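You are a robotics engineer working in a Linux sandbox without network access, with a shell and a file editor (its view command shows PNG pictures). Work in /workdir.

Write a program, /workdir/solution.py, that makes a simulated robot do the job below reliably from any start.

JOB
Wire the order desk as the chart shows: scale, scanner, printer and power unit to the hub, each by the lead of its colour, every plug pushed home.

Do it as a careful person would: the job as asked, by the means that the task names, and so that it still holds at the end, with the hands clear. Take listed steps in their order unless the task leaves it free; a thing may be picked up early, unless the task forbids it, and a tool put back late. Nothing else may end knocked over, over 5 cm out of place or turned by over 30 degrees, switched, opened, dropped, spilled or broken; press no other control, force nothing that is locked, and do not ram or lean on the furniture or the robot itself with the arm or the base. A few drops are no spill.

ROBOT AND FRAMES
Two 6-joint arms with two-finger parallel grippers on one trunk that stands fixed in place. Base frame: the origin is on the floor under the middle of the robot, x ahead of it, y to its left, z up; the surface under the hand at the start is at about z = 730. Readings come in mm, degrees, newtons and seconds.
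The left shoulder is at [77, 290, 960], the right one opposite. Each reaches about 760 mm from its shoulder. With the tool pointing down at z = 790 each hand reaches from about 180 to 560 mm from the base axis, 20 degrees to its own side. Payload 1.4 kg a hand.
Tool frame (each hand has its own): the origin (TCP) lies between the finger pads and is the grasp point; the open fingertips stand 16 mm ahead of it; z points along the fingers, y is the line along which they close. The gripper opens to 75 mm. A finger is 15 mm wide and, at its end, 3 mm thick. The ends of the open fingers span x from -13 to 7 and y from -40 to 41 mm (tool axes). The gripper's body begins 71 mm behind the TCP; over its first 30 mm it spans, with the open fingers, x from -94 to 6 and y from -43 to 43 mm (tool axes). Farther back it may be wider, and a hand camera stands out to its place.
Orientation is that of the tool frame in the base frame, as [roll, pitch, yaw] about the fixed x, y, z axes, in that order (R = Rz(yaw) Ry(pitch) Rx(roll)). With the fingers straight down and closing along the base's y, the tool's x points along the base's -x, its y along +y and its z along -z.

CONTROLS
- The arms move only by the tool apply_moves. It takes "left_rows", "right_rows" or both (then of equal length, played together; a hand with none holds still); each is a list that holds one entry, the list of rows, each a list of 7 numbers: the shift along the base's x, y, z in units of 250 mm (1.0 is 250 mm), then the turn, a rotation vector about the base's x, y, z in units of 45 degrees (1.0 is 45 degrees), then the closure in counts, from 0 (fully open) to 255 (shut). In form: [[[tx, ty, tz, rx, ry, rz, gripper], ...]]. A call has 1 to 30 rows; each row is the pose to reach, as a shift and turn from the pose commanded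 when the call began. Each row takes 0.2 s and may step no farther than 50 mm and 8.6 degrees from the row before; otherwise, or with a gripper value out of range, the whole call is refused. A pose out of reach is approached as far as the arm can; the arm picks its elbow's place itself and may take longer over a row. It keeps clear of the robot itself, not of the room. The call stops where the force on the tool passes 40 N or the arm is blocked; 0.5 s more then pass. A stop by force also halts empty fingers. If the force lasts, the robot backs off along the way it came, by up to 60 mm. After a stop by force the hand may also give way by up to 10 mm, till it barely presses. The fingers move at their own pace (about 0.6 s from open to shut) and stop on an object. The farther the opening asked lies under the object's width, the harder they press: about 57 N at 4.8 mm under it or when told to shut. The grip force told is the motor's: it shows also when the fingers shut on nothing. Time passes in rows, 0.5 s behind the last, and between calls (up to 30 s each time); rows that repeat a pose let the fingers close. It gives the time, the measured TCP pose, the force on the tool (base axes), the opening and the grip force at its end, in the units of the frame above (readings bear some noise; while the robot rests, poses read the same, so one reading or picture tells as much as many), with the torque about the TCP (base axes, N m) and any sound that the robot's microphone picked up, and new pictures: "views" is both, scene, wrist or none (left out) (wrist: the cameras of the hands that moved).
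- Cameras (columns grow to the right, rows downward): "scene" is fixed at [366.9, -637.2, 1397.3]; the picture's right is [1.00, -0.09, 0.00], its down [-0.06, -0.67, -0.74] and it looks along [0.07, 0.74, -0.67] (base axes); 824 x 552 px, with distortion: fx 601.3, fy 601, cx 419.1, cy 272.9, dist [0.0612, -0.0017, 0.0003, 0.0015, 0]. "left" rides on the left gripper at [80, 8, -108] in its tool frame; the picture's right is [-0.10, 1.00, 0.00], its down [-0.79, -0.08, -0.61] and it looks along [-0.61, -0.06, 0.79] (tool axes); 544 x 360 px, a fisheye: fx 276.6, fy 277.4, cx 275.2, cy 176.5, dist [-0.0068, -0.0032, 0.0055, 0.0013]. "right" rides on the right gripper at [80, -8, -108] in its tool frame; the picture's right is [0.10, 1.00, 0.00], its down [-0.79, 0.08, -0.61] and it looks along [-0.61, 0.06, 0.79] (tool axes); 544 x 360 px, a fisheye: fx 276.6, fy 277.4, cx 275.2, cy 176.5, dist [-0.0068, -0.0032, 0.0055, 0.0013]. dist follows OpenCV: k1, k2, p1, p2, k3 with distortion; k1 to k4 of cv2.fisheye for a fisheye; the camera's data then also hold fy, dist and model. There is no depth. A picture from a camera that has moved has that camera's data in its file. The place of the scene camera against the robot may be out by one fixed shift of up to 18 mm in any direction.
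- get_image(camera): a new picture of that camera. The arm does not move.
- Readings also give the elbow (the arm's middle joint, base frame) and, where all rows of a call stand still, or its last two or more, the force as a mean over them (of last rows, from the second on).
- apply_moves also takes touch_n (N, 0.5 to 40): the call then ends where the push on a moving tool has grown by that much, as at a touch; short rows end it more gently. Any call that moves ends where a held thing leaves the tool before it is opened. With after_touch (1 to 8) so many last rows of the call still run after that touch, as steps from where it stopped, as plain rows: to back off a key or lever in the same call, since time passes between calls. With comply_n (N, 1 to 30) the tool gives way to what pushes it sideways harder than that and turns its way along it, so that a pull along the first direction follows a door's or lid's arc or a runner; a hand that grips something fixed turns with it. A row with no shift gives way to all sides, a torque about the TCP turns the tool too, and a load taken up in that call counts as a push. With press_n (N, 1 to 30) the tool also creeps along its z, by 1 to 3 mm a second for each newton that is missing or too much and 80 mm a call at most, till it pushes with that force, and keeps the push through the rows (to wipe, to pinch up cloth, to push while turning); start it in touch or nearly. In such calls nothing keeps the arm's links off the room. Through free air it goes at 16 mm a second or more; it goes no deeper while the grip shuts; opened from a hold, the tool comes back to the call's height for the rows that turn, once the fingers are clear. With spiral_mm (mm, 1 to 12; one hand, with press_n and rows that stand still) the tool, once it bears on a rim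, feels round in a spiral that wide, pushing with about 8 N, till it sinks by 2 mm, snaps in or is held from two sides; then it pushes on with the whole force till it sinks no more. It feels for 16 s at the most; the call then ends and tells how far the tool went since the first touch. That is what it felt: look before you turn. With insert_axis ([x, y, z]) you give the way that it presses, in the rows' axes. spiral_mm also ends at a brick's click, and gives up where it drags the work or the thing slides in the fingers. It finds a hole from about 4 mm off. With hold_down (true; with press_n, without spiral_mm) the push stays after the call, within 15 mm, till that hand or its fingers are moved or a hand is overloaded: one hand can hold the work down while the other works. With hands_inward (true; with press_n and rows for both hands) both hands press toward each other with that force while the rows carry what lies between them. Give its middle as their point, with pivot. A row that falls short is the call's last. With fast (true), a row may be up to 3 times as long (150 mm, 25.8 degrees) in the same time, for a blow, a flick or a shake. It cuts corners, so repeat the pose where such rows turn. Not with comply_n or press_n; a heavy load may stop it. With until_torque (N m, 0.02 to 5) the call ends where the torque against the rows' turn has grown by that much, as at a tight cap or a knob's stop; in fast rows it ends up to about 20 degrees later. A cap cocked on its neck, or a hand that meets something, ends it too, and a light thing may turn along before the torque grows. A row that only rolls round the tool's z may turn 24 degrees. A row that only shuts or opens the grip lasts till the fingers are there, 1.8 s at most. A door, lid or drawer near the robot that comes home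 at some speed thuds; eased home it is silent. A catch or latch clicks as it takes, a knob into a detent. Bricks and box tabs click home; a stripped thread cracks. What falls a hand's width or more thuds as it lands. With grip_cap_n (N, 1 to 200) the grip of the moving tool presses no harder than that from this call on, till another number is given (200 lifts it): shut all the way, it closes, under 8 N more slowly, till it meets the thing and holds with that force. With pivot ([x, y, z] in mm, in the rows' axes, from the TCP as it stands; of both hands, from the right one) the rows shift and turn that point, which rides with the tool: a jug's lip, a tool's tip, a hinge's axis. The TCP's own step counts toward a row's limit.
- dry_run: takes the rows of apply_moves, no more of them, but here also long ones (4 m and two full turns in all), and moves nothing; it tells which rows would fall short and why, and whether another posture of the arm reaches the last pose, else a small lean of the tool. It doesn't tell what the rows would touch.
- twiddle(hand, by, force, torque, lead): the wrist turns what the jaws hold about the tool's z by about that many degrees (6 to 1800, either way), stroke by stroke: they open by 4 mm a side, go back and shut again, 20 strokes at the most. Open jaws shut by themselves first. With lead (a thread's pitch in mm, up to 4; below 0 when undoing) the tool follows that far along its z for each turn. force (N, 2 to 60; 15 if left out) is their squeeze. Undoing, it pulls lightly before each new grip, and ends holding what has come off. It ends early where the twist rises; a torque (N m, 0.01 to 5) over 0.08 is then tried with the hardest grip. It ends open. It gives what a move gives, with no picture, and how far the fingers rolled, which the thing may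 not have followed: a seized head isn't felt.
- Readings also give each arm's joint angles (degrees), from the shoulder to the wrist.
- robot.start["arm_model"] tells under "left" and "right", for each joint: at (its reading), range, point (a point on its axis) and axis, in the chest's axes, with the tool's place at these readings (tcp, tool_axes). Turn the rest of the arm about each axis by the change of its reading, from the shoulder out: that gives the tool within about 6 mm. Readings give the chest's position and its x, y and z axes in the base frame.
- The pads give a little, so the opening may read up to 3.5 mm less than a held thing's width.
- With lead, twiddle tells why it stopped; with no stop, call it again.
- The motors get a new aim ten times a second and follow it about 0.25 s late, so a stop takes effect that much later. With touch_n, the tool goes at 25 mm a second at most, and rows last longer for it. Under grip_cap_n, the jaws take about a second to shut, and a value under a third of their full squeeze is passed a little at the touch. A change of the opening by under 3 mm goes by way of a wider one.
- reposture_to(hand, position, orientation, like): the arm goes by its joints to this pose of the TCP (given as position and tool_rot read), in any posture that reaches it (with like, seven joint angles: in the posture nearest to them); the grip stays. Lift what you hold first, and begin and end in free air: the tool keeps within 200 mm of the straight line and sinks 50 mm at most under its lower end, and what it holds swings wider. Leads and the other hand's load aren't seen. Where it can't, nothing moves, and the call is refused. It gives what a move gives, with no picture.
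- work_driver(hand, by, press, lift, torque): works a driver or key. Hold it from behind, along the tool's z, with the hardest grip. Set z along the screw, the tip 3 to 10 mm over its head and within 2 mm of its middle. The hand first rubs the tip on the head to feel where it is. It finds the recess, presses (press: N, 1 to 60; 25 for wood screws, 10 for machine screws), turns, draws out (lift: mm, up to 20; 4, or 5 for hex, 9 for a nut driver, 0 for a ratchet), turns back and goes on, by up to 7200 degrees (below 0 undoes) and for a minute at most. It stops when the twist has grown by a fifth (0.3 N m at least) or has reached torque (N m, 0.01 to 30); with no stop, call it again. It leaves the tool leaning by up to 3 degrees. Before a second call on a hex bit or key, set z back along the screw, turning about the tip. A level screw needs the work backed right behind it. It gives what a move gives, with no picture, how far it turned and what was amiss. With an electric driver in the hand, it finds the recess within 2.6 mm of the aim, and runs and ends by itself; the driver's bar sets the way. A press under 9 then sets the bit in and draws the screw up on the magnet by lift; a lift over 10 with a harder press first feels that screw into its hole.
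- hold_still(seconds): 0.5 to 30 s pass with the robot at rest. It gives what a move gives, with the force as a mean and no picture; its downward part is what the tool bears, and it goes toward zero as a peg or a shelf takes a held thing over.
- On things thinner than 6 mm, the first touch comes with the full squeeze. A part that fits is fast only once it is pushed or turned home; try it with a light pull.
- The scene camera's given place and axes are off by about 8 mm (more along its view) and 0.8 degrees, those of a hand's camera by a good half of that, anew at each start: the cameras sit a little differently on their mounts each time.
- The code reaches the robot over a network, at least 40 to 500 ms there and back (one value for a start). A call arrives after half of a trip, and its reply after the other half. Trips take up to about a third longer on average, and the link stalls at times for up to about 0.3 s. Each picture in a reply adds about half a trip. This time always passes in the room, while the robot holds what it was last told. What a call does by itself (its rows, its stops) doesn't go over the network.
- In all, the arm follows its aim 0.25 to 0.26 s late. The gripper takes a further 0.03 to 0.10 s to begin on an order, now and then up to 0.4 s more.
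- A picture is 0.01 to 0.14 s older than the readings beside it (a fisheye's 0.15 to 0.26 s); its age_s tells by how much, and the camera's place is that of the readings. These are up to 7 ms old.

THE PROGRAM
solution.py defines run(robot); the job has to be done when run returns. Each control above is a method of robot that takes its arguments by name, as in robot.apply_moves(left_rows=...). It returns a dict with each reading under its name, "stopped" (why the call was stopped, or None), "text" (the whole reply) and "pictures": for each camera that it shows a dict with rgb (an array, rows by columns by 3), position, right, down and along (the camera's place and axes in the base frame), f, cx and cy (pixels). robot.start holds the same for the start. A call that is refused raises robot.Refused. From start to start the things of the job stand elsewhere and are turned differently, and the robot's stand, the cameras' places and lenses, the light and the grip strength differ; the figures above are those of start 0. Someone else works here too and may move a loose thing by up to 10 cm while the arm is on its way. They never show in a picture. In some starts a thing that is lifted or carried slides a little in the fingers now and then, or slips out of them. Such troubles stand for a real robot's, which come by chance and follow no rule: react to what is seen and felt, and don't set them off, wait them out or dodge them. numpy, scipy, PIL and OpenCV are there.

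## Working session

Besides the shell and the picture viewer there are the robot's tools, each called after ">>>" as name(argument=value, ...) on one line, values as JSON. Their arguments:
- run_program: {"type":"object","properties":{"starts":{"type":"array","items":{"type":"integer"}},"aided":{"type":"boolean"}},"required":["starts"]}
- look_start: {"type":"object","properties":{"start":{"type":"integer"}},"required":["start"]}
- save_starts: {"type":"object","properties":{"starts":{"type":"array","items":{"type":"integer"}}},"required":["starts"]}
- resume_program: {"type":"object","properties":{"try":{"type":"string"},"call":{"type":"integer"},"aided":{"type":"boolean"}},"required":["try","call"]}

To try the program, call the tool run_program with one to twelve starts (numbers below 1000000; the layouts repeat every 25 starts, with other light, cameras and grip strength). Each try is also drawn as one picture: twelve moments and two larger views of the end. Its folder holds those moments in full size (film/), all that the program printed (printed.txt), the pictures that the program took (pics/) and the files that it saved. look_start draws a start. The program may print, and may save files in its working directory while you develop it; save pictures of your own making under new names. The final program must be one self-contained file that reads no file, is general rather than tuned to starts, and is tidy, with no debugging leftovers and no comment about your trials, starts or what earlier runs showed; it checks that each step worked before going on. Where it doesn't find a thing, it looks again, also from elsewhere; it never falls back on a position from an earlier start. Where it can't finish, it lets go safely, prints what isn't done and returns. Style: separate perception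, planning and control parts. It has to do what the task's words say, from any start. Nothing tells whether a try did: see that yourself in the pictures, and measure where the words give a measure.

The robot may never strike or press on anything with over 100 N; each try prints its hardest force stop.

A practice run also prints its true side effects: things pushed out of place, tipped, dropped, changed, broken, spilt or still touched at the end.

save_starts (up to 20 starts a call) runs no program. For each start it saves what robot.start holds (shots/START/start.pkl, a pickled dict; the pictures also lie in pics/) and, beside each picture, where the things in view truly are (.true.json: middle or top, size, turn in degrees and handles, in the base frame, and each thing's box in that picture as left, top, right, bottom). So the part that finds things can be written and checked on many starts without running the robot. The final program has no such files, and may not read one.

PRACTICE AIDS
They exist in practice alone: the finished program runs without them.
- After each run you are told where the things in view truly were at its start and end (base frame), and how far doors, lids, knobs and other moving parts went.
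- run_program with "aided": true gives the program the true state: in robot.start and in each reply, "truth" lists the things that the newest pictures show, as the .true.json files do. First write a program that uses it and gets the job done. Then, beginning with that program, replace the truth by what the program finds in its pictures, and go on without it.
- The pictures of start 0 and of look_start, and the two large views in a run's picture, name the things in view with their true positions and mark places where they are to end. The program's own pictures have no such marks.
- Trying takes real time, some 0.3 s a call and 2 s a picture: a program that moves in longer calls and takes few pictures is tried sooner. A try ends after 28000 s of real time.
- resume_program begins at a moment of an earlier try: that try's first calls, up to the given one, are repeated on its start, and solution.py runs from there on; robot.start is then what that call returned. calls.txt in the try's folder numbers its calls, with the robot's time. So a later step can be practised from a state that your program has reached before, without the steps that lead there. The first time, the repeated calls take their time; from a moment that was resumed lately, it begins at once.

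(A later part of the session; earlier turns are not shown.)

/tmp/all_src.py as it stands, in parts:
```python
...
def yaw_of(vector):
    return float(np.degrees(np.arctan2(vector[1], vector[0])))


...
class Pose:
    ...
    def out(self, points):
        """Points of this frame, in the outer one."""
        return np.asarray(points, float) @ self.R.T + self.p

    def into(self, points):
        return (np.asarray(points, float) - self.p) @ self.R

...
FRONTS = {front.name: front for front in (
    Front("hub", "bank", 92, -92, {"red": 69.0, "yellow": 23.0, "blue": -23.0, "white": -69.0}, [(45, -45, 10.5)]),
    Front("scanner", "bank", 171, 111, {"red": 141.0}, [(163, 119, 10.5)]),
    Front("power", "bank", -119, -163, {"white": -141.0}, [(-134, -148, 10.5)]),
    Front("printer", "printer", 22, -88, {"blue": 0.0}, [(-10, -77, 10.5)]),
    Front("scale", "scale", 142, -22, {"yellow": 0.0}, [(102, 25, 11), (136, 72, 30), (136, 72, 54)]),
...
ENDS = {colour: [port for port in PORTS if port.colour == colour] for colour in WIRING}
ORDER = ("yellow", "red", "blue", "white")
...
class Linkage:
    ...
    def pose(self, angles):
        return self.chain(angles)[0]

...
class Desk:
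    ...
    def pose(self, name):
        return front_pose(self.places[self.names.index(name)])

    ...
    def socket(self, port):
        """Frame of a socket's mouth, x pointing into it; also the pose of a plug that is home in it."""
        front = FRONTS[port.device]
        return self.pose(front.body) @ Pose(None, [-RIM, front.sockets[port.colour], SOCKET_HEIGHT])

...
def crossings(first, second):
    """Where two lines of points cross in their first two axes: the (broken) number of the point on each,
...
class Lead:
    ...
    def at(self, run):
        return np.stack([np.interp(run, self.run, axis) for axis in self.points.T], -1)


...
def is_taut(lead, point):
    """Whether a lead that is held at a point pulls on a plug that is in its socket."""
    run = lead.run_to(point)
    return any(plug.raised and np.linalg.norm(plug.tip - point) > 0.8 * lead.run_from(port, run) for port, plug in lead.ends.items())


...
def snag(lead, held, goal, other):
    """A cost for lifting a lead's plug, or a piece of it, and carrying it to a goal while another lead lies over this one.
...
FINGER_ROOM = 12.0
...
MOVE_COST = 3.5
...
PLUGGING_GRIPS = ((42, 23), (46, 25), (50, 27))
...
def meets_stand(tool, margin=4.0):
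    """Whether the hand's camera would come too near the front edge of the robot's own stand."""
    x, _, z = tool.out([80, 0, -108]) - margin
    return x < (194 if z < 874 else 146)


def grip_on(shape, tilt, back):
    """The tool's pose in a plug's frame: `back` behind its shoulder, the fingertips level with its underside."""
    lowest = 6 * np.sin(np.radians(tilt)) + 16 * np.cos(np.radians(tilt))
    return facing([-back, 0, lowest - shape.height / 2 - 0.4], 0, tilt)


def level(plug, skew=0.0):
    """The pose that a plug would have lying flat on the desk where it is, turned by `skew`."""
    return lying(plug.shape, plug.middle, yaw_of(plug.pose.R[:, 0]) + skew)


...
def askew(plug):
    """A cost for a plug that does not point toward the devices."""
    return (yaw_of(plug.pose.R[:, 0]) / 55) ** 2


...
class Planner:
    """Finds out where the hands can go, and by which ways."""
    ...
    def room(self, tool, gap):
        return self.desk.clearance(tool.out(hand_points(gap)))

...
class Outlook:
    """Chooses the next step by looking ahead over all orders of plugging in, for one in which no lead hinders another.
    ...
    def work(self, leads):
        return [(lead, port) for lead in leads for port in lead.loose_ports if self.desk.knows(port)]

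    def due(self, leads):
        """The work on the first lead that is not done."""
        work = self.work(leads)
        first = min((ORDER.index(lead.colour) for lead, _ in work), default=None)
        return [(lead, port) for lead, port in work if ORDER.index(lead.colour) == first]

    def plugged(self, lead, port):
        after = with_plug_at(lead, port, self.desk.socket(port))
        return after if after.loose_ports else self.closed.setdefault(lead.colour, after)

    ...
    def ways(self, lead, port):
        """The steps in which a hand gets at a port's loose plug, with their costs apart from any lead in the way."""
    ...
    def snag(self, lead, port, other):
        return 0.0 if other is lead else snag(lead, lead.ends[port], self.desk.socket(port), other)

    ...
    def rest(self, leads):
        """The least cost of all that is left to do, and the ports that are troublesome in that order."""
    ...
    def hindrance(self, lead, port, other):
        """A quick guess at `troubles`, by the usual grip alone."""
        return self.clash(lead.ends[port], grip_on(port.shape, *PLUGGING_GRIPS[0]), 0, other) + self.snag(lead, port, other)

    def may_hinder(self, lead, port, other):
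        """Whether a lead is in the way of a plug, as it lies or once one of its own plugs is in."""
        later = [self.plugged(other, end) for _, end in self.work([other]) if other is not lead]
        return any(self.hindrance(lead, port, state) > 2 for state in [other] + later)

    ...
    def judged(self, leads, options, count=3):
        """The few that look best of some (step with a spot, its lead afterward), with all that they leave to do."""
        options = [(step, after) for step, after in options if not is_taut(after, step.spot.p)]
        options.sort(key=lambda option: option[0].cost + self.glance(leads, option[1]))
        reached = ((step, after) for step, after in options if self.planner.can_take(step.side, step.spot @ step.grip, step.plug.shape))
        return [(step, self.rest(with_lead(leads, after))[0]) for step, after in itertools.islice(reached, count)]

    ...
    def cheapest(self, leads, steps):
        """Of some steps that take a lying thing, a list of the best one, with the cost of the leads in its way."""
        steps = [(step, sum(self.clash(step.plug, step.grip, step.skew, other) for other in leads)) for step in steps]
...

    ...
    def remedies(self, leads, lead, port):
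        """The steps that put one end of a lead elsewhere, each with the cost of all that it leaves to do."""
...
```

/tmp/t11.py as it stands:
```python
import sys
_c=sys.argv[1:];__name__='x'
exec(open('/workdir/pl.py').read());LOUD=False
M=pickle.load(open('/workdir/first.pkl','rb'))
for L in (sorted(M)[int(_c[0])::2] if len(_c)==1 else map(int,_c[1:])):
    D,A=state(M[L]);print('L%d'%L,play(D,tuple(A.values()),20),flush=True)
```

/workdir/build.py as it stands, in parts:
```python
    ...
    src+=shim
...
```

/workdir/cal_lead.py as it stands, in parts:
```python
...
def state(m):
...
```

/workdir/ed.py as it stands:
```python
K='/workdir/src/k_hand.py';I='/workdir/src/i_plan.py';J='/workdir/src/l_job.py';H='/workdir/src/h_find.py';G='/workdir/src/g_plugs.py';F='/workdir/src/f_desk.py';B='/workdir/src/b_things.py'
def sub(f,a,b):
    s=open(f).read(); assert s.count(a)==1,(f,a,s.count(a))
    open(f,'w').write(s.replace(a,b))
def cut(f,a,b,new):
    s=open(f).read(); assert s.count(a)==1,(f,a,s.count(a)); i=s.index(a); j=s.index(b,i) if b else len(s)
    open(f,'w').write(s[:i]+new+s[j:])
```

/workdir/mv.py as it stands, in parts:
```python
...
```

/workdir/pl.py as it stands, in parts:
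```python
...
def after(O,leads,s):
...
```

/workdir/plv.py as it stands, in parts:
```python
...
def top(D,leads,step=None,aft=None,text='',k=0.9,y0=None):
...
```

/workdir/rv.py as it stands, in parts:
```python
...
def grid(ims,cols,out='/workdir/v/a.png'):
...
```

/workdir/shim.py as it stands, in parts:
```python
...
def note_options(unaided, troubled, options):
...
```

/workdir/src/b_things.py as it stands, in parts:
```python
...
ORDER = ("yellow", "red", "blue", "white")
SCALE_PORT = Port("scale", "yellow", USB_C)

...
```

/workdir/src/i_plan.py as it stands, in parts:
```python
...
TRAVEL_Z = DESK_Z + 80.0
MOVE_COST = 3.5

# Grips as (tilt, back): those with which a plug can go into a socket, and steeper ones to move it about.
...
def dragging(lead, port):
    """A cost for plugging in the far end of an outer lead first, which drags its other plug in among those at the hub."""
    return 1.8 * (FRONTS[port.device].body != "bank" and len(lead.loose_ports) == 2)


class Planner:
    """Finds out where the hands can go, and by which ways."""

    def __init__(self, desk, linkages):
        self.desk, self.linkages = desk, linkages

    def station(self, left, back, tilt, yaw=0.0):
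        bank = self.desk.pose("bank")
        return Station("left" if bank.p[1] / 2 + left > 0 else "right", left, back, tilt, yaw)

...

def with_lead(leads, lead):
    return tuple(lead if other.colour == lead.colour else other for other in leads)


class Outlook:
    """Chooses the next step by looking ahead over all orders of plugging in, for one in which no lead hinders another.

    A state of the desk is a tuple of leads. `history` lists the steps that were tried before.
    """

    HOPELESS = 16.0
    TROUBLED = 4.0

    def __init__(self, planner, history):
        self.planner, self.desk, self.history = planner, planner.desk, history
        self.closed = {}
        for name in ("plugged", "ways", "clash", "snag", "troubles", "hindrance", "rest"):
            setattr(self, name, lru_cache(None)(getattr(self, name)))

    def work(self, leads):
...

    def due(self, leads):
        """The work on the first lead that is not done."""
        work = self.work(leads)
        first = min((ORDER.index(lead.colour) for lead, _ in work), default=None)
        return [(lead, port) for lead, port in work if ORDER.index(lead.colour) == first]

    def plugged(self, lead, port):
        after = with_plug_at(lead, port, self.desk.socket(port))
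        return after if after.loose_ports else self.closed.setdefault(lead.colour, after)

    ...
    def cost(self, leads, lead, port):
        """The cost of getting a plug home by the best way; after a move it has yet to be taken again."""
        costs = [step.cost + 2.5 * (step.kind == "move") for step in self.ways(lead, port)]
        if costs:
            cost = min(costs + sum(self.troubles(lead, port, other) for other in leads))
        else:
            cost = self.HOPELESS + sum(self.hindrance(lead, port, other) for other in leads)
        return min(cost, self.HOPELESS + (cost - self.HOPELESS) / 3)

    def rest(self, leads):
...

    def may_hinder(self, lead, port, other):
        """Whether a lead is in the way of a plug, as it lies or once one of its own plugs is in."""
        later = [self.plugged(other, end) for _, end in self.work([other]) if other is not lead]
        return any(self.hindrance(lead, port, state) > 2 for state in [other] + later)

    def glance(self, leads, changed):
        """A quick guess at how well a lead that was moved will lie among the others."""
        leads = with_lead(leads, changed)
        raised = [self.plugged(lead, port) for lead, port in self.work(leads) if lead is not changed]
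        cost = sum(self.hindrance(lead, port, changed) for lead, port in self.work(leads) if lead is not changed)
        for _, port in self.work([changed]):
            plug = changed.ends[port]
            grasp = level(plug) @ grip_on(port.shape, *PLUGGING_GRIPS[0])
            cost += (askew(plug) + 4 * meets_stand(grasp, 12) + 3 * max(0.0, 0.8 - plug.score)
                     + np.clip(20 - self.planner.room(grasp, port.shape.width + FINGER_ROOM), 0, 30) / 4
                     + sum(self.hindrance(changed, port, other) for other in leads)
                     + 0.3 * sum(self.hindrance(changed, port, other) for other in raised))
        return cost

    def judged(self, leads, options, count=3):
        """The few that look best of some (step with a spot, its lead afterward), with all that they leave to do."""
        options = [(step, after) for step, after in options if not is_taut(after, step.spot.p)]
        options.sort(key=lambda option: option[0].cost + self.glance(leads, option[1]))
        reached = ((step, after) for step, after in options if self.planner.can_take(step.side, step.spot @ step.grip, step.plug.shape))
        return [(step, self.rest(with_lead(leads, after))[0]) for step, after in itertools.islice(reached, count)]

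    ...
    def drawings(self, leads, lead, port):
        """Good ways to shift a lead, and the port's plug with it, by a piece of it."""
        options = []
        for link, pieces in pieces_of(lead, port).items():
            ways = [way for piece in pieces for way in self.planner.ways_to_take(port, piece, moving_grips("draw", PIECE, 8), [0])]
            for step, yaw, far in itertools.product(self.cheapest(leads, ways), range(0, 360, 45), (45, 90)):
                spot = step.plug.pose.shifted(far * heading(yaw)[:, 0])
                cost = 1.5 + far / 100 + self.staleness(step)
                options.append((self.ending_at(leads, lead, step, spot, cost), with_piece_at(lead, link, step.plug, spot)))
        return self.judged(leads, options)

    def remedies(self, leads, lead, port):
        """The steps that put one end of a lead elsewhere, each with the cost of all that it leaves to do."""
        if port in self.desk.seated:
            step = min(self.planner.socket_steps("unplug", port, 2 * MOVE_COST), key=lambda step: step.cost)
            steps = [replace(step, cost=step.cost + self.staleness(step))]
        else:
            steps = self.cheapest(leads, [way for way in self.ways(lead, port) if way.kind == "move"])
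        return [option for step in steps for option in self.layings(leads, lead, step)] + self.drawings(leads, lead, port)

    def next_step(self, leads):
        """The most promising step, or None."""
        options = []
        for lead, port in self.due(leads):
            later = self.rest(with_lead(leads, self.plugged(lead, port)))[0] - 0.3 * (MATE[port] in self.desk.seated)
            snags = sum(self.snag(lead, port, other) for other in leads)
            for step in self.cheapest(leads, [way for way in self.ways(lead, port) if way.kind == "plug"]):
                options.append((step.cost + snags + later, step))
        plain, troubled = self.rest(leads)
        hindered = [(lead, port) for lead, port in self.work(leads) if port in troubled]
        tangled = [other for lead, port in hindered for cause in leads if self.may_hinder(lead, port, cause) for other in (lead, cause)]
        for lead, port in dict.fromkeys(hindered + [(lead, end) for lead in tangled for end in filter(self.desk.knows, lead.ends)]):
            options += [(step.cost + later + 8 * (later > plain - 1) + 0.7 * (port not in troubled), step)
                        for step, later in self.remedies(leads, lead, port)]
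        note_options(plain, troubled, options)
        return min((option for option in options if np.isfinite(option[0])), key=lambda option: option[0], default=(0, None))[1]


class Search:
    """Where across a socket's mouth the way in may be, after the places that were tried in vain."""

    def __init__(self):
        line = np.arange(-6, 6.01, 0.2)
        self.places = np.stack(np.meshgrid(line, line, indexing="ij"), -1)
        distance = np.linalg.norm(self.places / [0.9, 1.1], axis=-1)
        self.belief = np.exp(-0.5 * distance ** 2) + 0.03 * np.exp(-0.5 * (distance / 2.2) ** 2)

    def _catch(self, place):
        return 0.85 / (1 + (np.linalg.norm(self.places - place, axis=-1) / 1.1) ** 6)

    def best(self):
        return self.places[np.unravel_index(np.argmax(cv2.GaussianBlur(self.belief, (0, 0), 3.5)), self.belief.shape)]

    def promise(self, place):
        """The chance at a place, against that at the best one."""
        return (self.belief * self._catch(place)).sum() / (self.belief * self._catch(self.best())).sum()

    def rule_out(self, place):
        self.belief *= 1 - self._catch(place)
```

View /workdir/v/a.png

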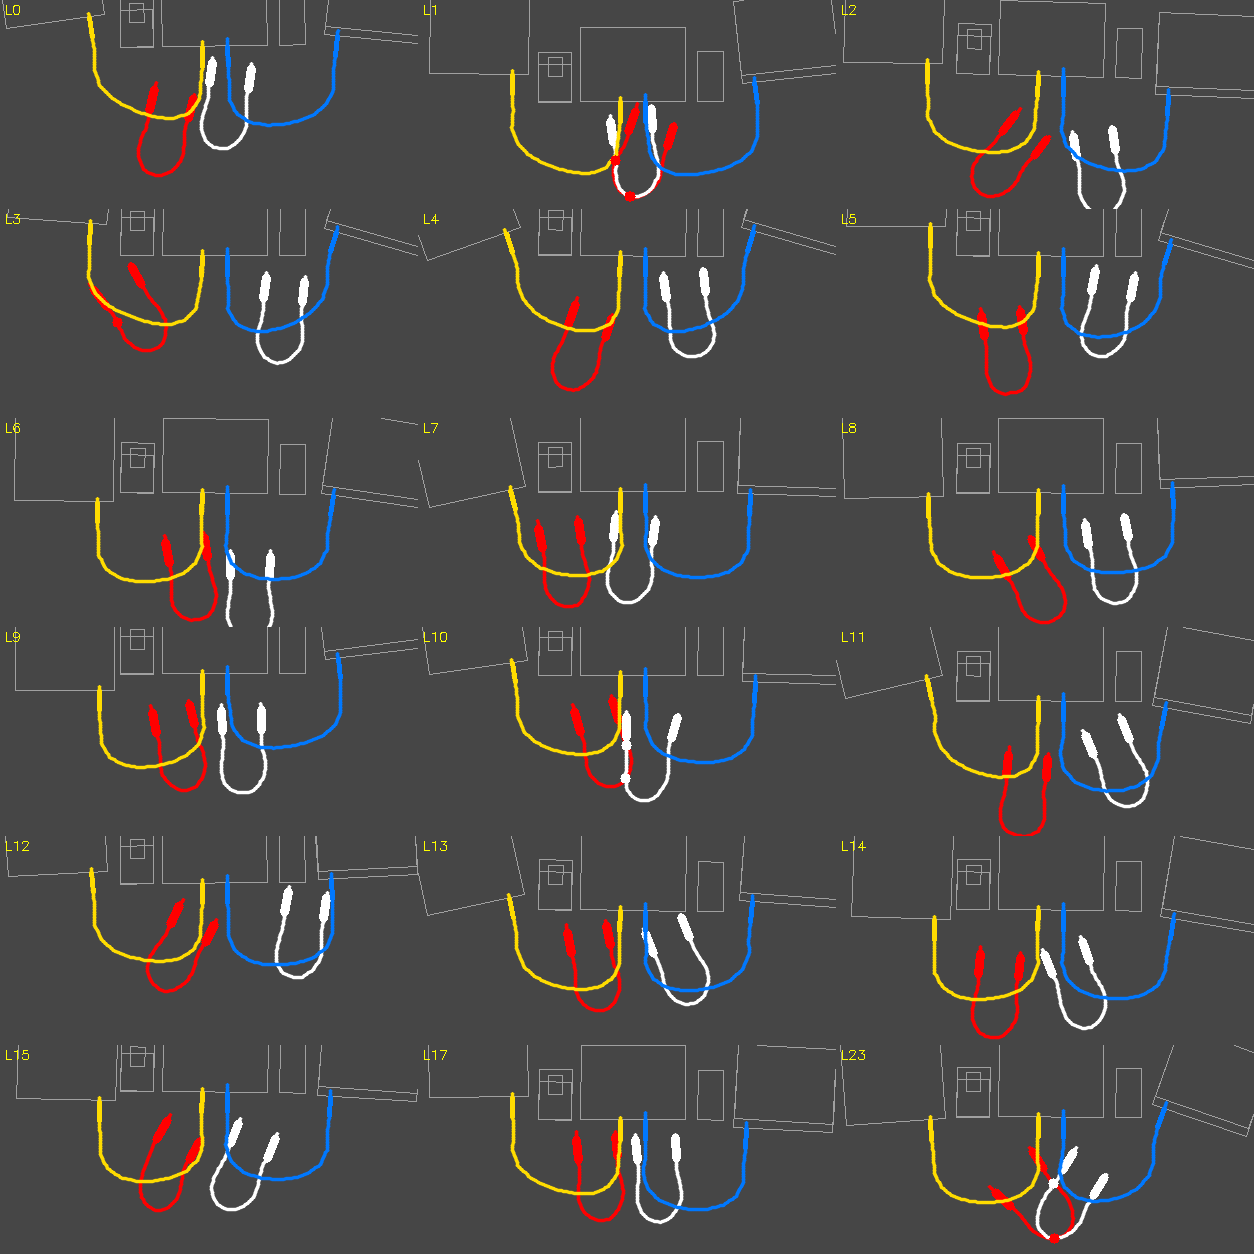

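```bash
cd /workdir && cat > /tmp/e4.py <<'E'
from ed import *
sub(I,'MOVE_COST = 3.5\n','MOVE_COST = 2.0\n')
sub(I,'TROUBLED = 4.0','TROUBLED = 2.5')
sub(I,'''"unplug", port, 2 * MOVE_COST)''','''"unplug", port, MOVE_COST + 5)''')
sub(I,'cost = 1.5 + far / 100','cost = 3.0 + far / 100')
sub(I,'''step.cost + 2.5 * (step.kind == "move")''','''step.cost + 4.0 * (step.kind == "move")''')
cut(I,'    def may_hinder(self','    def judged(self','''    def done(self, lead):
        """A lead as it will lie with its plugs in."""
        for _, port in self.work([lead]):
            lead = self.plugged(lead, port)
        return lead

    def at_turn_of(self, leads, own):
        """The leads as they will lie when it is the turn of one of them."""
        return [self.done(lead) if rank(lead) < rank(own) else lead for lead in leads]

    def glance(self, leads, changed):
        """A quick guess at how well a lead that was moved will lie among the others."""
        leads = with_lead(leads, changed)
        cost = sum(self.hindrance(lead, port, changed) * (1.0 if rank(lead) < rank(changed) else 0.3)
                   for lead, port in self.work(leads) if lead is not changed)
        for _, port in self.work([changed]):
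            plug = changed.ends[port]
            grasp = level(plug) @ grip_on(port.shape, *PLUGGING_GRIPS[0])
            cost += (askew(plug) + 4 * meets_stand(grasp, 12) + 3 * max(0.0, 0.8 - plug.score)
                     + np.clip(14 - self.planner.room(grasp, port.shape.width + FINGER_ROOM), 0, 24) / 4
                     + sum(self.hindrance(changed, port, other) for other in self.at_turn_of(leads, changed)))
        return cost

''')
sub(I,'''        first = min((ORDER.index(lead.colour) for lead, _ in work), default=None)
        return [(lead, port) for lead, port in work if ORDER.index(lead.colour) == first]
''','''        return [(lead, port) for lead, port in work if all(rank(lead) <= rank(other) for other, _ in work)]
''')
sub(I,'''def with_lead(leads, lead):''','''def rank(lead):
    return ORDER.index(lead.colour)


def with_lead(leads, lead):''')
sub(I,'''        tangled = [other for lead, port in hindered for cause in leads if self.may_hinder(lead, port, cause) for other in (lead, cause)]
''','''        tangled = [lead for lead, _ in hindered]
        tangled += [cause for lead, port in hindered for cause in leads if self.hindrance(lead, port, cause) > 2]
''')
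sub(I,'''    return 1.8 * (FRONTS''','''    return 0.8 * (FRONTS''')
E
PYTHONPATH=/workdir python /tmp/e4.py && python build.py dev && (timeout 560 python /tmp/t11.py 0 > /tmp/t9_0.txt 2>&1 &  timeout 560 python /tmp/t11.py 1 > /tmp/t9_1.txt 2>&1; wait); cat /tmp/t9_0.txt /tmp/t9_1.txt | cut -c1-190
```

```text
2729 lines
L0 MOVE:r/hub DRAW:w/hub(6) DRAW:w/pow(6) y/hub y/sca r/sca r/hub b/hub b/pri w/hub w/pow  [15.1s]
L2 MOVE:w/hub MOVE:r/hub y/sca y/hub r/sca r/hub b/pri b/hub w/hub w/pow  [14.6s]
L4 MOVE:r/hub y/hub y/sca r/hub r/sca b/hub b/pri w/hub w/pow  [7.5s]
L6 MOVE:r/hub MOVE:w/hub y/hub y/sca r/sca r/hub b/hub b/pri w/hub w/pow  [15.1s]
L8 MOVE:r/hub MOVE:b/hub(4) y/hub y/sca r/sca r/hub b/hub b/pri w/hub w/pow  [15.3s]
L10 DRAW:w/hub(6) MOVE:r/hub(4) y/hub y/sca r/sca r/hub b/hub b/pri w/hub w/pow  [15.6s]
L12 MOVE:w/pow MOVE:r/hub y/hub y/sca r/sca r/hub(7) b/pri b/hub w/hub w/pow  [14.5s]
L14 DRAW:w/pow(6) MOVE:w/hub y/hub y/sca r/hub r/sca b/hub b/pri w/hub w/pow  [15.1s]
L16 MOVE:r/hub MOVE:w/hub MOVE:b/hub y/hub y/sca r/hub r/sca b/hub b/pri w/pow w/hub  [14.2s]
L18 MOVE:w/hub y/sca y/hub r/sca r/hub b/hub(4) b/pri w/hub w/pow  [15.6s]
L21 MOVE:r/hub MOVE:w/hub y/hub y/sca r/hub r/sca b/hub b/pri w/pow w/hub  [15.6s]
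L23 MOVE:r/hub(17) MOVE:w/hub y/hub y/sca r/hub r/sca b/hub b/pri w/hub w/pow  [15.0s]
L1 MOVE:w/hub(13) MOVE:r/sca MOVE:r/hub y/hub y/sca r/sca r/hub b/hub b/pri w/pow w/hub  [15.2s]
L3 MOVE:r/sca y/hub y/sca r/hub r/sca(6) b/hub b/pri w/pow w/hub  [11.7s]
L5 MOVE:r/hub MOVE:r/sca y/hub y/sca r/hub r/sca b/hub b/pri w/pow w/hub  [7.5s]
L7 MOVE:w/hub MOVE:y/sca y/sca y/hub r/sca r/hub b/hub b/pri w/pow w/hub  [22.0s]
L9 MOVE:w/hub MOVE:r/hub y/hub y/sca r/sca r/hub b/pri b/hub w/pow w/hub  [15.9s]
L11 MOVE:r/hub MOVE:b/hub y/hub y/sca r/hub r/sca b/hub b/pri w/hub w/pow  [15.2s]
L13 MOVE:w/hub MOVE:y/hub MOVE:r/hub y/hub y/sca r/sca r/hub b/hub b/pri w/hub w/pow  [22.3s]
L15 MOVE:r/hub MOVE:w/hub y/hub y/sca r/hub r/sca b/hub b/pri w/pow w/hub  [23.3s]
L17 MOVE:w/hub(4) MOVE:b/pri MOVE:r/hub(4) y/hub y/sca r/hub(4) r/sca b/hub b/pri w/hub w/pow  [27.5s]
L20 MOVE:r/hub y/hub y/sca r/hub r/sca b/hub b/pri w/hub(5) w/pow  [22.7s]
L22 MOVE:w/hub MOVE:r/hub y/hub y/sca r/hub r/sca b/hub b/pri w/hub w/pow  [14.8s]
```

```bash
cd /workdir && cat > /tmp/e5.py <<'E'
from ed import *
cut(I,'    def next_step(self, leads):','class Search:','''    def pluggings(self, leads):
        """The steps that plug in what is due, each with its cost and that of all that it leaves to do."""
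        options = []
        for lead, port in self.due(leads):
            later = self.rest(with_lead(leads, self.plugged(lead, port)))[0]
            snags = sum(self.snag(lead, port, other) for other in leads)
            for step in self.cheapest(leads, [way for way in self.ways(lead, port) if way.kind == "plug"]):
                options.append((step.cost + snags + later, step))
        return [option for option in options if np.isfinite(option[0])]

    def preparations(self, leads):
        """Likewise the steps that make way for the plugs which are, or will be, hard to get at."""
        plain, troubled = self.rest(leads)
        hindered = [(lead, port) for lead, port in self.work(leads) if port in troubled]
        tangled = [lead for lead, _ in hindered]
        tangled += [cause for lead, port in hindered for cause in leads if self.hindrance(lead, port, cause) > 2]
        ends = dict.fromkeys(hindered + [(lead, end) for lead in tangled for end in filter(self.desk.knows, lead.ends)])
        return [(step.cost + later + 8 * (later > plain - 1) + 0.7 * (port not in troubled), step)
                for lead, port in ends for step, later in self.remedies(leads, lead, port)]

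    def next_step(self, leads):
        """The most promising step, or None. Of the preparations that pay, the risky ones are put off."""
        pluggings, preparations = self.pluggings(leads), self.preparations(leads)
        note_options(*self.rest(leads), pluggings + preparations)
        least = min((cost for cost, _ in pluggings), default=np.inf)
        paying = [(cost + 1.5 * max(0.0, step.cost - 5), step) for cost, step in preparations if cost < least]
        return min(paying or pluggings, key=lambda option: option[0], default=(0, None))[1]


''')
E
PYTHONPATH=/workdir python /tmp/e5.py && python build.py dev && cat > /tmp/t13.py <<'E'
import sys
_c=sys.argv[1:];sys.argv=sys.argv[:1]
exec(open('/workdir/mv.py').read())
M=pickle.load(open('/workdir/first.pkl','rb'));ims=[]
for a in _c:
    D,A=state(M[int(a)]);leads=tuple(A.values());hist=[];P=Planner(D,LK);out=[];row=[]
    for k in range(16):
        O=Outlook(P,hist);LOUD=False
        if not O.work(leads): break
        s=O.next_step(leads);B=after(O,leads,s);out.append(ds(s)+'(%.1f)'%s.cost)
        if s.kind!='plug' or s.cost>2.5: row.append(top(D,leads,s,[l for l in B if l.colour==s.port.colour][0],'L%s '%a+ds(s)+' %.1f'%s.cost,k=0.55))
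        hist.append(s);leads=B
    print(a,' '.join(out));ims+=row
grid(ims[:18],3)
E
python /tmp/t13.py 12 3 20 1 23 | cut -c1-420
```

```text
2739 lines
12 move:w/pow:r35 ->[ 480. -113.](2.5) move:r/hub:l35 ->[458.  96.](2.7) plug:y/hub:l42(0.0) plug:y/sca:l42(0.9) plug:r/sca:l50(0.8) plug:r/hub:l46(7.5) plug:b/pri:r42(0.8) plug:b/hub:l42(0.0) plug:w/hub:r42(0.2) plug:w/pow:r42(0.2)
3 move:r/sca:l35 ->[420. 240.](3.3) plug:y/hub:l50(1.6) plug:y/sca:l42(1.1) plug:r/hub:l46(0.5) plug:r/sca:l50(6.4) plug:b/hub:l42(0.0) plug:b/pri:r42(1.2) plug:w/pow:r42(0.1) plug:w/hub:r42(0.0)
20 move:r/hub:l35 ->[498. -29.](2.8) plug:y/hub:r42(0.0) plug:y/sca:l50(1.0) plug:r/hub:l46(0.0) plug:r/sca:l50(0.0) plug:b/hub:r42(0.2) plug:b/pri:r42(1.2) plug:w/hub:r42(4.9) plug:w/pow:r42(0.0)
1 move:r/hub:l35 ->[399. 100.](3.7) move:w/hub:l35 ->[ 380. -159.](3.2) plug:y/hub:r42(0.5) plug:y/sca:l42(1.2) plug:r/hub:l46(0.0) plug:r/sca:l50(3.0) plug:b/hub:r42(1.2) plug:b/pri:r42(1.3) plug:w/pow:r42(1.4) plug:w/hub:r42(0.1)
23 move:r/hub:l35 ->[433. 131.](16.9) move:w/hub:l35 ->[432. -23.](2.7) plug:y/hub:l42(0.1) plug:y/sca:l42(0.9) plug:r/hub:l46(0.1) plug:r/sca:l50(0.6) plug:b/hub:r42(0.0) plug:b/pri:r42(1.0) plug:w/hub:r42(0.1) plug:w/pow:r42(0.2)
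```

View /workdir/v/a.png

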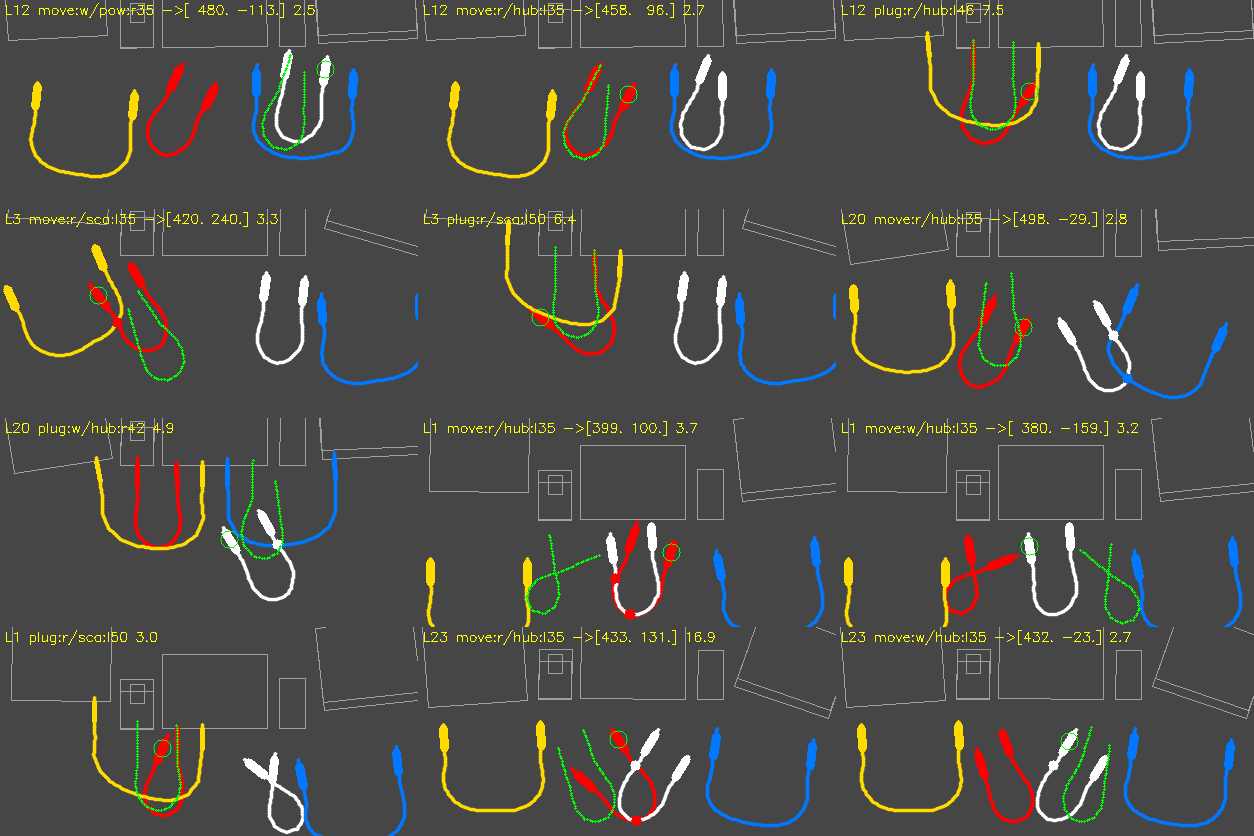

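```bash
cd /workdir && cat > /tmp/e6.py <<'E'
from ed import *
sub(B,'''SCALE_PORT = ''','''ROUND = {"red": "yellow", "white": "blue"}
SCALE_PORT = ''')
sub(I,'''class Planner:
''','''def astray(desk, lead):
    """A cost for an inner lead not lying ready before its sockets, where the loop of the outer lead will leave it free."""
    if lead.colour not in ROUND or len(lead.loose_ports) < 2 or desk.seated >= set(ENDS[ROUND[lead.colour]]):
        return 0.0
    outward = np.sign(FRONTS["hub"].sockets[lead.colour])
    offs = np.array([desk.socket(port).into(plug.middle)[:2] - (-78, 12 * outward) for port, plug in lead.ends.items()])
    offs = np.linalg.norm(offs / (36, 22), axis=1)
    return float(np.minimum(offs ** 2, 1.5 * offs).sum())


def is_coiled(lead):
    """Whether a lead crosses itself or its plugs lie so close that it soon may."""
    first, second = np.array_split(lead.points, 2)
    return len(crossings(first[:-2], second)) > 0 or np.linalg.norm(np.subtract(*(plug.middle for plug in lead.ends.values()))) < 40


class Planner:
''')
sub(I,'''        return min(cost, self.HOPELESS + (cost - self.HOPELESS) / 3)
''','''        return min(cost, self.HOPELESS + (cost - self.HOPELESS) / 3) + astray(self.desk, lead)
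''')
sub(I,'''        cost = sum(self.hindrance(lead, port, changed) * (1.0 if rank(lead) < rank(changed) else 0.3)
                   for lead, port in self.work(leads) if lead is not changed)
''','''        cost = astray(self.desk, changed) + sum(self.hindrance(lead, port, changed) * (1.0 if rank(lead) < rank(changed) else 0.3)
                                                for lead, port in self.work(leads) if lead is not changed)
''')
sub(I,'''        options = [(step, after) for step, after in options if not is_taut(after, step.spot.p)]
''','''        options = [(replace(step, cost=step.cost + 6 * is_coiled(after)), after)
                   for step, after in options if not is_taut(after, step.spot.p)]
''')
E
PYTHONPATH=/workdir python /tmp/e6.py && python build.py dev && python /tmp/t13.py 12 3 20 1 23 | cut -c1-520
```

```text
2757 lines
12 move:w/pow:r35 ->[ 480. -113.](2.5) draw:r/sca:l5 @[413. 159.] ->[421. 243.](6.0) plug:y/sca:l42(0.8) plug:y/hub:l42(0.2) plug:r/sca:l50(0.4) plug:r/hub:l50(6.1) plug:b/pri:r42(0.8) plug:b/hub:l42(0.0) plug:w/hub:r42(0.2) plug:w/pow:r42(0.2)
3 move:r/sca:l35 ->[420. 240.](3.3) draw:r/hub:l5 @[408. 192.] ->[351. 136.](6.0) plug:y/hub:l50(1.6) plug:y/sca:l42(1.1) plug:r/sca:l50(0.8) plug:r/hub:l46(5.1) plug:b/hub:l42(0.0) plug:b/pri:r42(1.2) plug:w/pow:r42(0.1) plug:w/hub:r42(0.0)
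20 move:r/hub:l35 ->[498. -29.](2.8) plug:y/hub:r42(0.0) plug:y/sca:l50(1.0) plug:r/hub:l46(0.0) plug:r/sca:l50(0.0) plug:b/hub:r42(0.2) plug:b/pri:r42(1.2) plug:w/hub:r42(4.9) plug:w/pow:r42(0.0)
1 move:r/sca:l35 ->[380. 110.](3.4) move:w/hub:l35 ->[ 380. -159.](10.7) move:r/hub:l35 ->[379.  32.](3.2) plug:y/hub:r42(0.0) plug:y/sca:l42(1.2) plug:r/hub:l46(0.0) plug:r/sca:l50(0.2) plug:b/hub:r42(1.2) move:w/pow:r35 ->[ 380. -211.](5.0) plug:b/pri:r42(1.3) plug:w/hub:r42(0.4) plug:w/pow:r42(0.6)
23 move:r/hub:l35 ->[433. 131.](16.9) move:w/hub:l35 ->[432. -23.](2.7) plug:y/hub:l42(0.1) plug:y/sca:l42(0.9) plug:r/hub:l46(0.1) plug:r/sca:l50(0.6) plug:b/hub:r42(0.0) plug:b/pri:r42(1.0) plug:w/hub:r42(0.1) plug:w/pow:r42(0.2)
```

```bash
cd /workdir && cat > /tmp/t14.py <<'E'
import sys
_c=sys.argv[1:];sys.argv=sys.argv[:1]
exec(open('/workdir/mv.py').read())
M=pickle.load(open('/workdir/first.pkl','rb'));ims=[]
D,A=state(M[int(_c[0])]);leads=tuple(A.values());hist=[];P=Planner(D,LK)
for k in range(int(_c[1])):
    O=Outlook(P,hist);LOUD=False;s=O.next_step(leads);leads=after(O,leads,s);hist.append(s)
O=Outlook(P,hist);L=[l for l in leads if l.colour[0]==_c[2]][0]
print('rest',O.rest(leads)[0],[nm(p) for p in O.rest(leads)[1]],'astray',astray(D,L))
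for q in L.ends:
    print(nm(q),D.socket(q).into(L.ends[q].middle).round(0),[(ds(w),round(w.cost,1)) for w in O.ways(L,q)])
    for s,later in O.remedies(leads,L,q):
        B=after(O,leads,s);a=[l for l in B if l.colour==L.colour][0]
        print('   ',ds(s),'%.1f later %.1f'%(s.cost,later),'astray %.1f'%astray(D,a),[(D.socket(p).into(x.middle)[:2].round(0),round(yaw_of(x.pose.R[:,0]))) for p,x in a.ends.items()])
E
python /tmp/t14.py 12 1 r | cut -c1-260; python /tmp/t14.py 20 1 w | cut -c1-260
```

```text
rest 35.963913026041 ['w/hub', 'r/hub', 'r/sca'] astray 10.690880329735272
r/sca [-53. -70. -34.] [('plug:r/sca:l50', np.float64(0.2)), ('move:r/sca:l20', 2.5), ('move:r/sca:l35', 2.4)]
    move:r/sca:l35 ->[478. 159.] 2.8 later 33.0 astray 7.8 [(array([-70., -30.]), -1), (array([-87., -60.]), -20)]
    move:r/sca:l35 ->[498. 159.] 2.9 later 33.7 astray 8.1 [(array([-50., -31.]), -3), (array([-86., -61.]), -26)]
    move:r/sca:l35 ->[458. 159.] 2.8 later 33.3 astray 7.8 [(array([-89., -30.]), 1), (array([-88., -59.]), -15)]
    draw:r/sca:l5 @[413. 159.] ->[421. 243.] 6.0 later 18.2 astray 2.3 [(array([-60.,   5.]), -36), (array([-106.,  -13.]), -49)]
    draw:r/sca:l5 @[393. 168.] ->[403. 255.] 6.0 later 20.0 astray 2.2 [(array([-68.,  -3.]), -44), (array([-112.,   -7.]), -50)]
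    draw:r/sca:l5 @[341. 139.] ->[308. 160.] 5.5 later 32.8 astray 8.0 [(array([-88., -50.]), -33), (array([-122.,  -35.]), -31)]
r/hub [-86. -61. -35.] [('plug:r/hub:l46', 0.2), ('plug:r/hub:r46', np.float64(1.8)), ('plug:r/hub:l50', 0.4), ('plug:r/hub:r50', np.float64(2.0)), ('move:r/hub:l20', 2.5), ('move:r/hub:r20', np.float64(2.6)), ('move:r/hub:l35', 2.4), ('move:r/hub:r35', 2.4)]
    move:r/hub:l35 ->[458.  96.] 2.7 later 23.8 astray 8.0 [(array([-57., -69.]), -27), (array([-88., -23.]), -4)]
    move:r/hub:l35 ->[498.  76.] 2.9 later 33.9 astray 9.5 [(array([-50., -70.]), -22), (array([-51., -41.]), -2)]
    move:r/hub:l35 ->[478.  76.] 2.7 later 33.7 astray 9.3 [(array([-53., -70.]), -23), (array([-70., -41.]), -5)]
    draw:r/hub:l5 @[398.  81.] ->[362.  78.] 5.5 later 35.1 astray 11.0 [(array([-62., -70.]), -24), (array([-128.,  -62.]), -32)]
    draw:r/hub:l5 @[377.  89.] ->[341.  85.] 5.5 later 35.2 astray 10.7 [(array([-71., -69.]), -22), (array([-127.,  -57.]), -25)]
    draw:r/hub:l5 @[377.  89.] ->[354.  53.] 5.5 later 35.9 astray 12.2 [(array([-62., -73.]), -11), (array([-111.,  -79.]), -19)]
rest 30.833549476398105 ['w/hub', 'b/hub', 'r/hub'] astray 8.693155871885313
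w/hub [-133.   42.  -34.] [('plug:w/hub:r42', np.float64(0.4)), ('plug:w/hub:r46', np.float64(0.8)), ('plug:w/hub:r50', np.float64(1.2)), ('move:w/hub:r-10', np.float64(3.6)), ('move:w/hub:r5', 2.9), ('move:w/hub:r20', 2.5), ('move:w/hub:r35', 2.4)]
    move:w/hub:r35 ->[ 418. -107.] 13.6 later 31.0 astray 10.0 [(array([-129.,   60.]), 9), (array([-102.,   54.]), 9)]
    move:w/hub:r35 ->[418. -87.] 13.7 later 31.0 astray 11.4 [(array([-128.,   80.]), 10), (array([-103.,   56.]), 1)]
    move:w/hub:r35 ->[ 438. -107.] 13.4 later 32.8 astray 9.6 [(array([-110.,   60.]), 5), (array([-100.,   54.]), 7)]
    draw:w/hub:r5 @[ 310. -171.] ->[ 286. -133.] 15.9 later 30.8 astray 9.8 [(array([-155.,   46.]), 10), (array([-119.,   51.]), 11)]
    draw:w/hub:r5 @[ 296. -187.] ->[ 268. -146.] 15.9 later 30.7 astray 9.6 [(array([-155.,   44.]), 9), (array([-122.,   50.]), 11)]
    draw:w/hub:r5 @[ 296. -187.] ->[300. -88.] 16.3 later 32.3 astray 10.4 [(array([-121.,   63.]), -10), (array([-103.,   59.]), -9)]
w/pow [-100.   50.  -34.] [('plug:w/pow:r42', 0.3), ('plug:w/pow:r46', np.float64(0.6)), ('plug:w/pow:r50', np.float64(1.0)), ('move:w/pow:r5', 2.9), ('move:w/pow:r20', 2.5), ('move:w/pow:r35', 2.4)]
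    move:w/pow:r35 ->[ 458. -279.] 4.1 later 30.5 astray 5.8 [(array([-133.,   40.]), 39), (array([-90., -39.]), -5)]
    move:w/pow:r35 ->[ 478. -279.] 4.7 later 30.2 astray 5.7 [(array([-131.,   40.]), 45), (array([-70., -39.]), -3)]
    move:w/pow:r35 ->[ 438. -259.] 4.4 later 31.5 astray 5.2 [(array([-134.,   40.]), 29), (array([-110.,  -20.]), -3)]
    draw:w/pow:r5 @[ 366. -230.] ->[ 284. -224.] 16.4 later 31.1 astray 10.4 [(array([-176.,   22.]), 10), (array([-184.,   41.]), 22)]
    draw:w/pow:r5 @[ 293. -209.] ->[ 228. -263.] 16.3 later 32.1 astray 9.2 [(array([-203.,  -13.]), 33), (array([-171.,    4.]), 37)]
    draw:w/pow:r5 @[ 293. -209.] ->[ 260. -167.] 15.9 later 30.6 astray 9.3 [(array([-152.,   41.]), 9), (array([-125.,   48.]), 11)]
```

```bash
cd /workdir && rm -rf src_A && cp -r src src_A && cat > /tmp/e7.py <<'E'
from ed import *
sub(B,'ROUND = {"red": "yellow", "white": "blue"}\n','')
cut(I,'def astray(desk, lead):','def is_coiled','')
sub(I,' + astray(self.desk, lead)\n','\n')
cut(I,'    def due(self, leads):','    def plugged(self','''    def due(self, leads):
        """The work that keeps to the order: no connection is made before those that are listed ahead of it."""
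        work = self.work(leads)
        return [(lead, port) for lead, port in work
                if len(lead.loose_ports) == 2 or all(rank(lead) <= rank(other) for other, _ in work)]

''')
cut(I,'    def at_turn_of(self','    def judged(self','''    def may_hinder(self, lead, port, other):
        """Whether a lead is in the way of a plug, as it lies or once one of its own plugs is in."""
        later = [self.plugged(other, end) for _, end in self.work([other]) if other is not lead]
        return any(self.hindrance(lead, port, state) > 2 for state in [other] + later)

    def glance(self, leads, changed):
        """A quick guess at how well a lead that was moved will lie among the others."""
        leads = with_lead(leads, changed)
        others = [(lead, port) for lead, port in self.work(leads) if lead is not changed]
        states = [(1.0, lead) for lead in leads]
        states += [(0.3, self.plugged(lead, port)) for lead, port in others if rank(lead) > rank(changed)]
        states += [(1 / len(changed.loose_ports), self.done(lead)) for lead in dict(others) if rank(lead) < rank(changed)]
        cost = sum(self.hindrance(lead, port, changed) for lead, port in others)
        for _, port in self.work([changed]):
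            plug = changed.ends[port]
            grasp = level(plug) @ grip_on(port.shape, *PLUGGING_GRIPS[0])
            cost += (askew(plug) + 4 * meets_stand(grasp, 12) + 3 * max(0.0, 0.8 - plug.score)
                     + np.clip(17 - self.planner.room(grasp, port.shape.width + FINGER_ROOM), 0, 27) / 4
                     + sum(weight * self.hindrance(changed, port, state) for weight, state in states))
        return cost

''')
sub(I,'''        tangled = [lead for lead, _ in hindered]
        tangled += [cause for lead, port in hindered for cause in leads if self.hindrance(lead, port, cause) > 2]
''','''        tangled = [lead for lead, _ in hindered]
        tangled += [cause for lead, port in hindered for cause in leads if self.may_hinder(lead, port, cause)]
''')
sub(I,'MOVE_COST = 2.0\n','MOVE_COST = 2.5\n')
sub(I,'TROUBLED = 2.5','TROUBLED = 3.0')
sub(I,'''MOVE_COST + 5)''','''MOVE_COST + 4.5)''')
sub(I,'cost = 3.0 + far / 100','cost = 2.5 + far / 100')
sub(I,'''step.cost + 4.0 * (step.kind == "move")''','''step.cost + 3.5 * (step.kind == "move")''')
sub(I,'''    return 0.8 * (FRONTS''','''    return 1.8 * (FRONTS''')
E
PYTHONPATH=/workdir python /tmp/e7.py && python build.py dev && (timeout 570 python /tmp/t11.py 0 > /tmp/t9_0.txt 2>&1 &  timeout 570 python /tmp/t11.py 1 > /tmp/t9_1.txt 2>&1; wait); cat /tmp/t9_0.txt /tmp/t9_1.txt | cut -c1-190
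```

```text
2751 lines
L0 MOVE:w/pow w/hub r/hub y/hub b/hub y/sca r/sca b/pri w/pow  [18.1s]
L2 MOVE:r/sca r/hub w/hub y/hub b/pri y/sca r/sca b/hub w/pow  [15.4s]
L4 r/hub w/hub y/hub y/sca r/sca b/hub b/pri w/pow  [1.1s]
L6 MOVE:w/pow w/hub r/hub y/hub y/sca r/sca b/hub b/pri w/pow  [14.9s]
L8 MOVE:r/sca MOVE:b/hub(4) r/hub y/hub w/hub y/sca r/sca b/hub b/pri w/pow  [21.6s]
L10 MOVE:r/sca(4) w/hub r/hub y/hub y/sca r/sca b/hub b/pri w/pow  [23.4s]
L12 MOVE:r/sca MOVE:w/pow r/hub b/hub y/hub y/sca r/sca b/pri w/hub w/pow  [21.5s]
L14 MOVE:w/pow w/hub r/hub y/hub y/sca r/sca b/hub b/pri w/pow  [15.2s]
L16 MOVE:r/hub MOVE:b/pri(4) w/hub y/hub y/sca r/hub r/sca b/hub b/pri w/pow  [20.1s]
L18 w/hub r/hub y/hub y/sca b/hub(4) r/sca b/pri w/pow  [14.5s]
L21 MOVE:y/hub(4) w/hub r/hub y/hub y/sca b/hub r/sca b/pri w/pow  [14.7s]
L23 MOVE:b/hub(4) MOVE:y/hub(4) MOVE:w/hub(5) w/hub r/hub y/hub y/sca r/sca b/hub b/pri w/pow  [29.9s]
L1 MOVE:r/sca(4) MOVE:w/pow(4) w/hub r/hub y/hub y/sca r/sca b/hub b/pri w/pow  [25.0s]
L3 r/sca y/hub y/sca b/hub w/pow UNPLUG:r/sca(8) r/hub r/sca b/pri w/hub  [11.5s]
L5 MOVE:r/sca r/hub y/hub y/sca r/sca b/hub b/pri w/pow w/hub  [15.8s]
L7 MOVE:w/pow MOVE:y/sca(4) w/hub r/sca y/sca y/hub r/hub b/hub b/pri w/pow  [21.5s]
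L9 w/hub MOVE:y/hub(4) r/hub y/hub y/sca r/sca b/hub b/pri w/pow  [14.8s]
L11 MOVE:b/pri r/hub y/hub y/sca b/hub r/sca w/hub b/pri w/pow  [8.4s]
L13 MOVE:y/hub(4) MOVE:w/pow w/hub r/hub y/hub y/sca r/sca b/hub b/pri w/pow  [26.5s]
L15 MOVE:w/pow w/hub r/hub b/hub y/hub y/sca r/sca b/pri w/pow  [15.0s]
L17 MOVE:w/hub(4) MOVE:y/hub(5) MOVE:b/pri r/hub y/hub y/sca r/sca b/pri w/pow MOVE:w/hub(5) b/hub w/hub  [27.4s]
L20 MOVE:w/pow(6) MOVE:w/hub(4) r/hub y/hub y/sca r/sca b/hub w/pow b/pri w/hub  [17.7s]
L22 r/hub w/hub y/hub y/sca r/sca b/hub b/pri w/pow  [1.3s]
L24 MOVE:w/pow w/hub r/hub y/hub y/sca r/sca b/hub b/pri w/pow  [19.2s]
```

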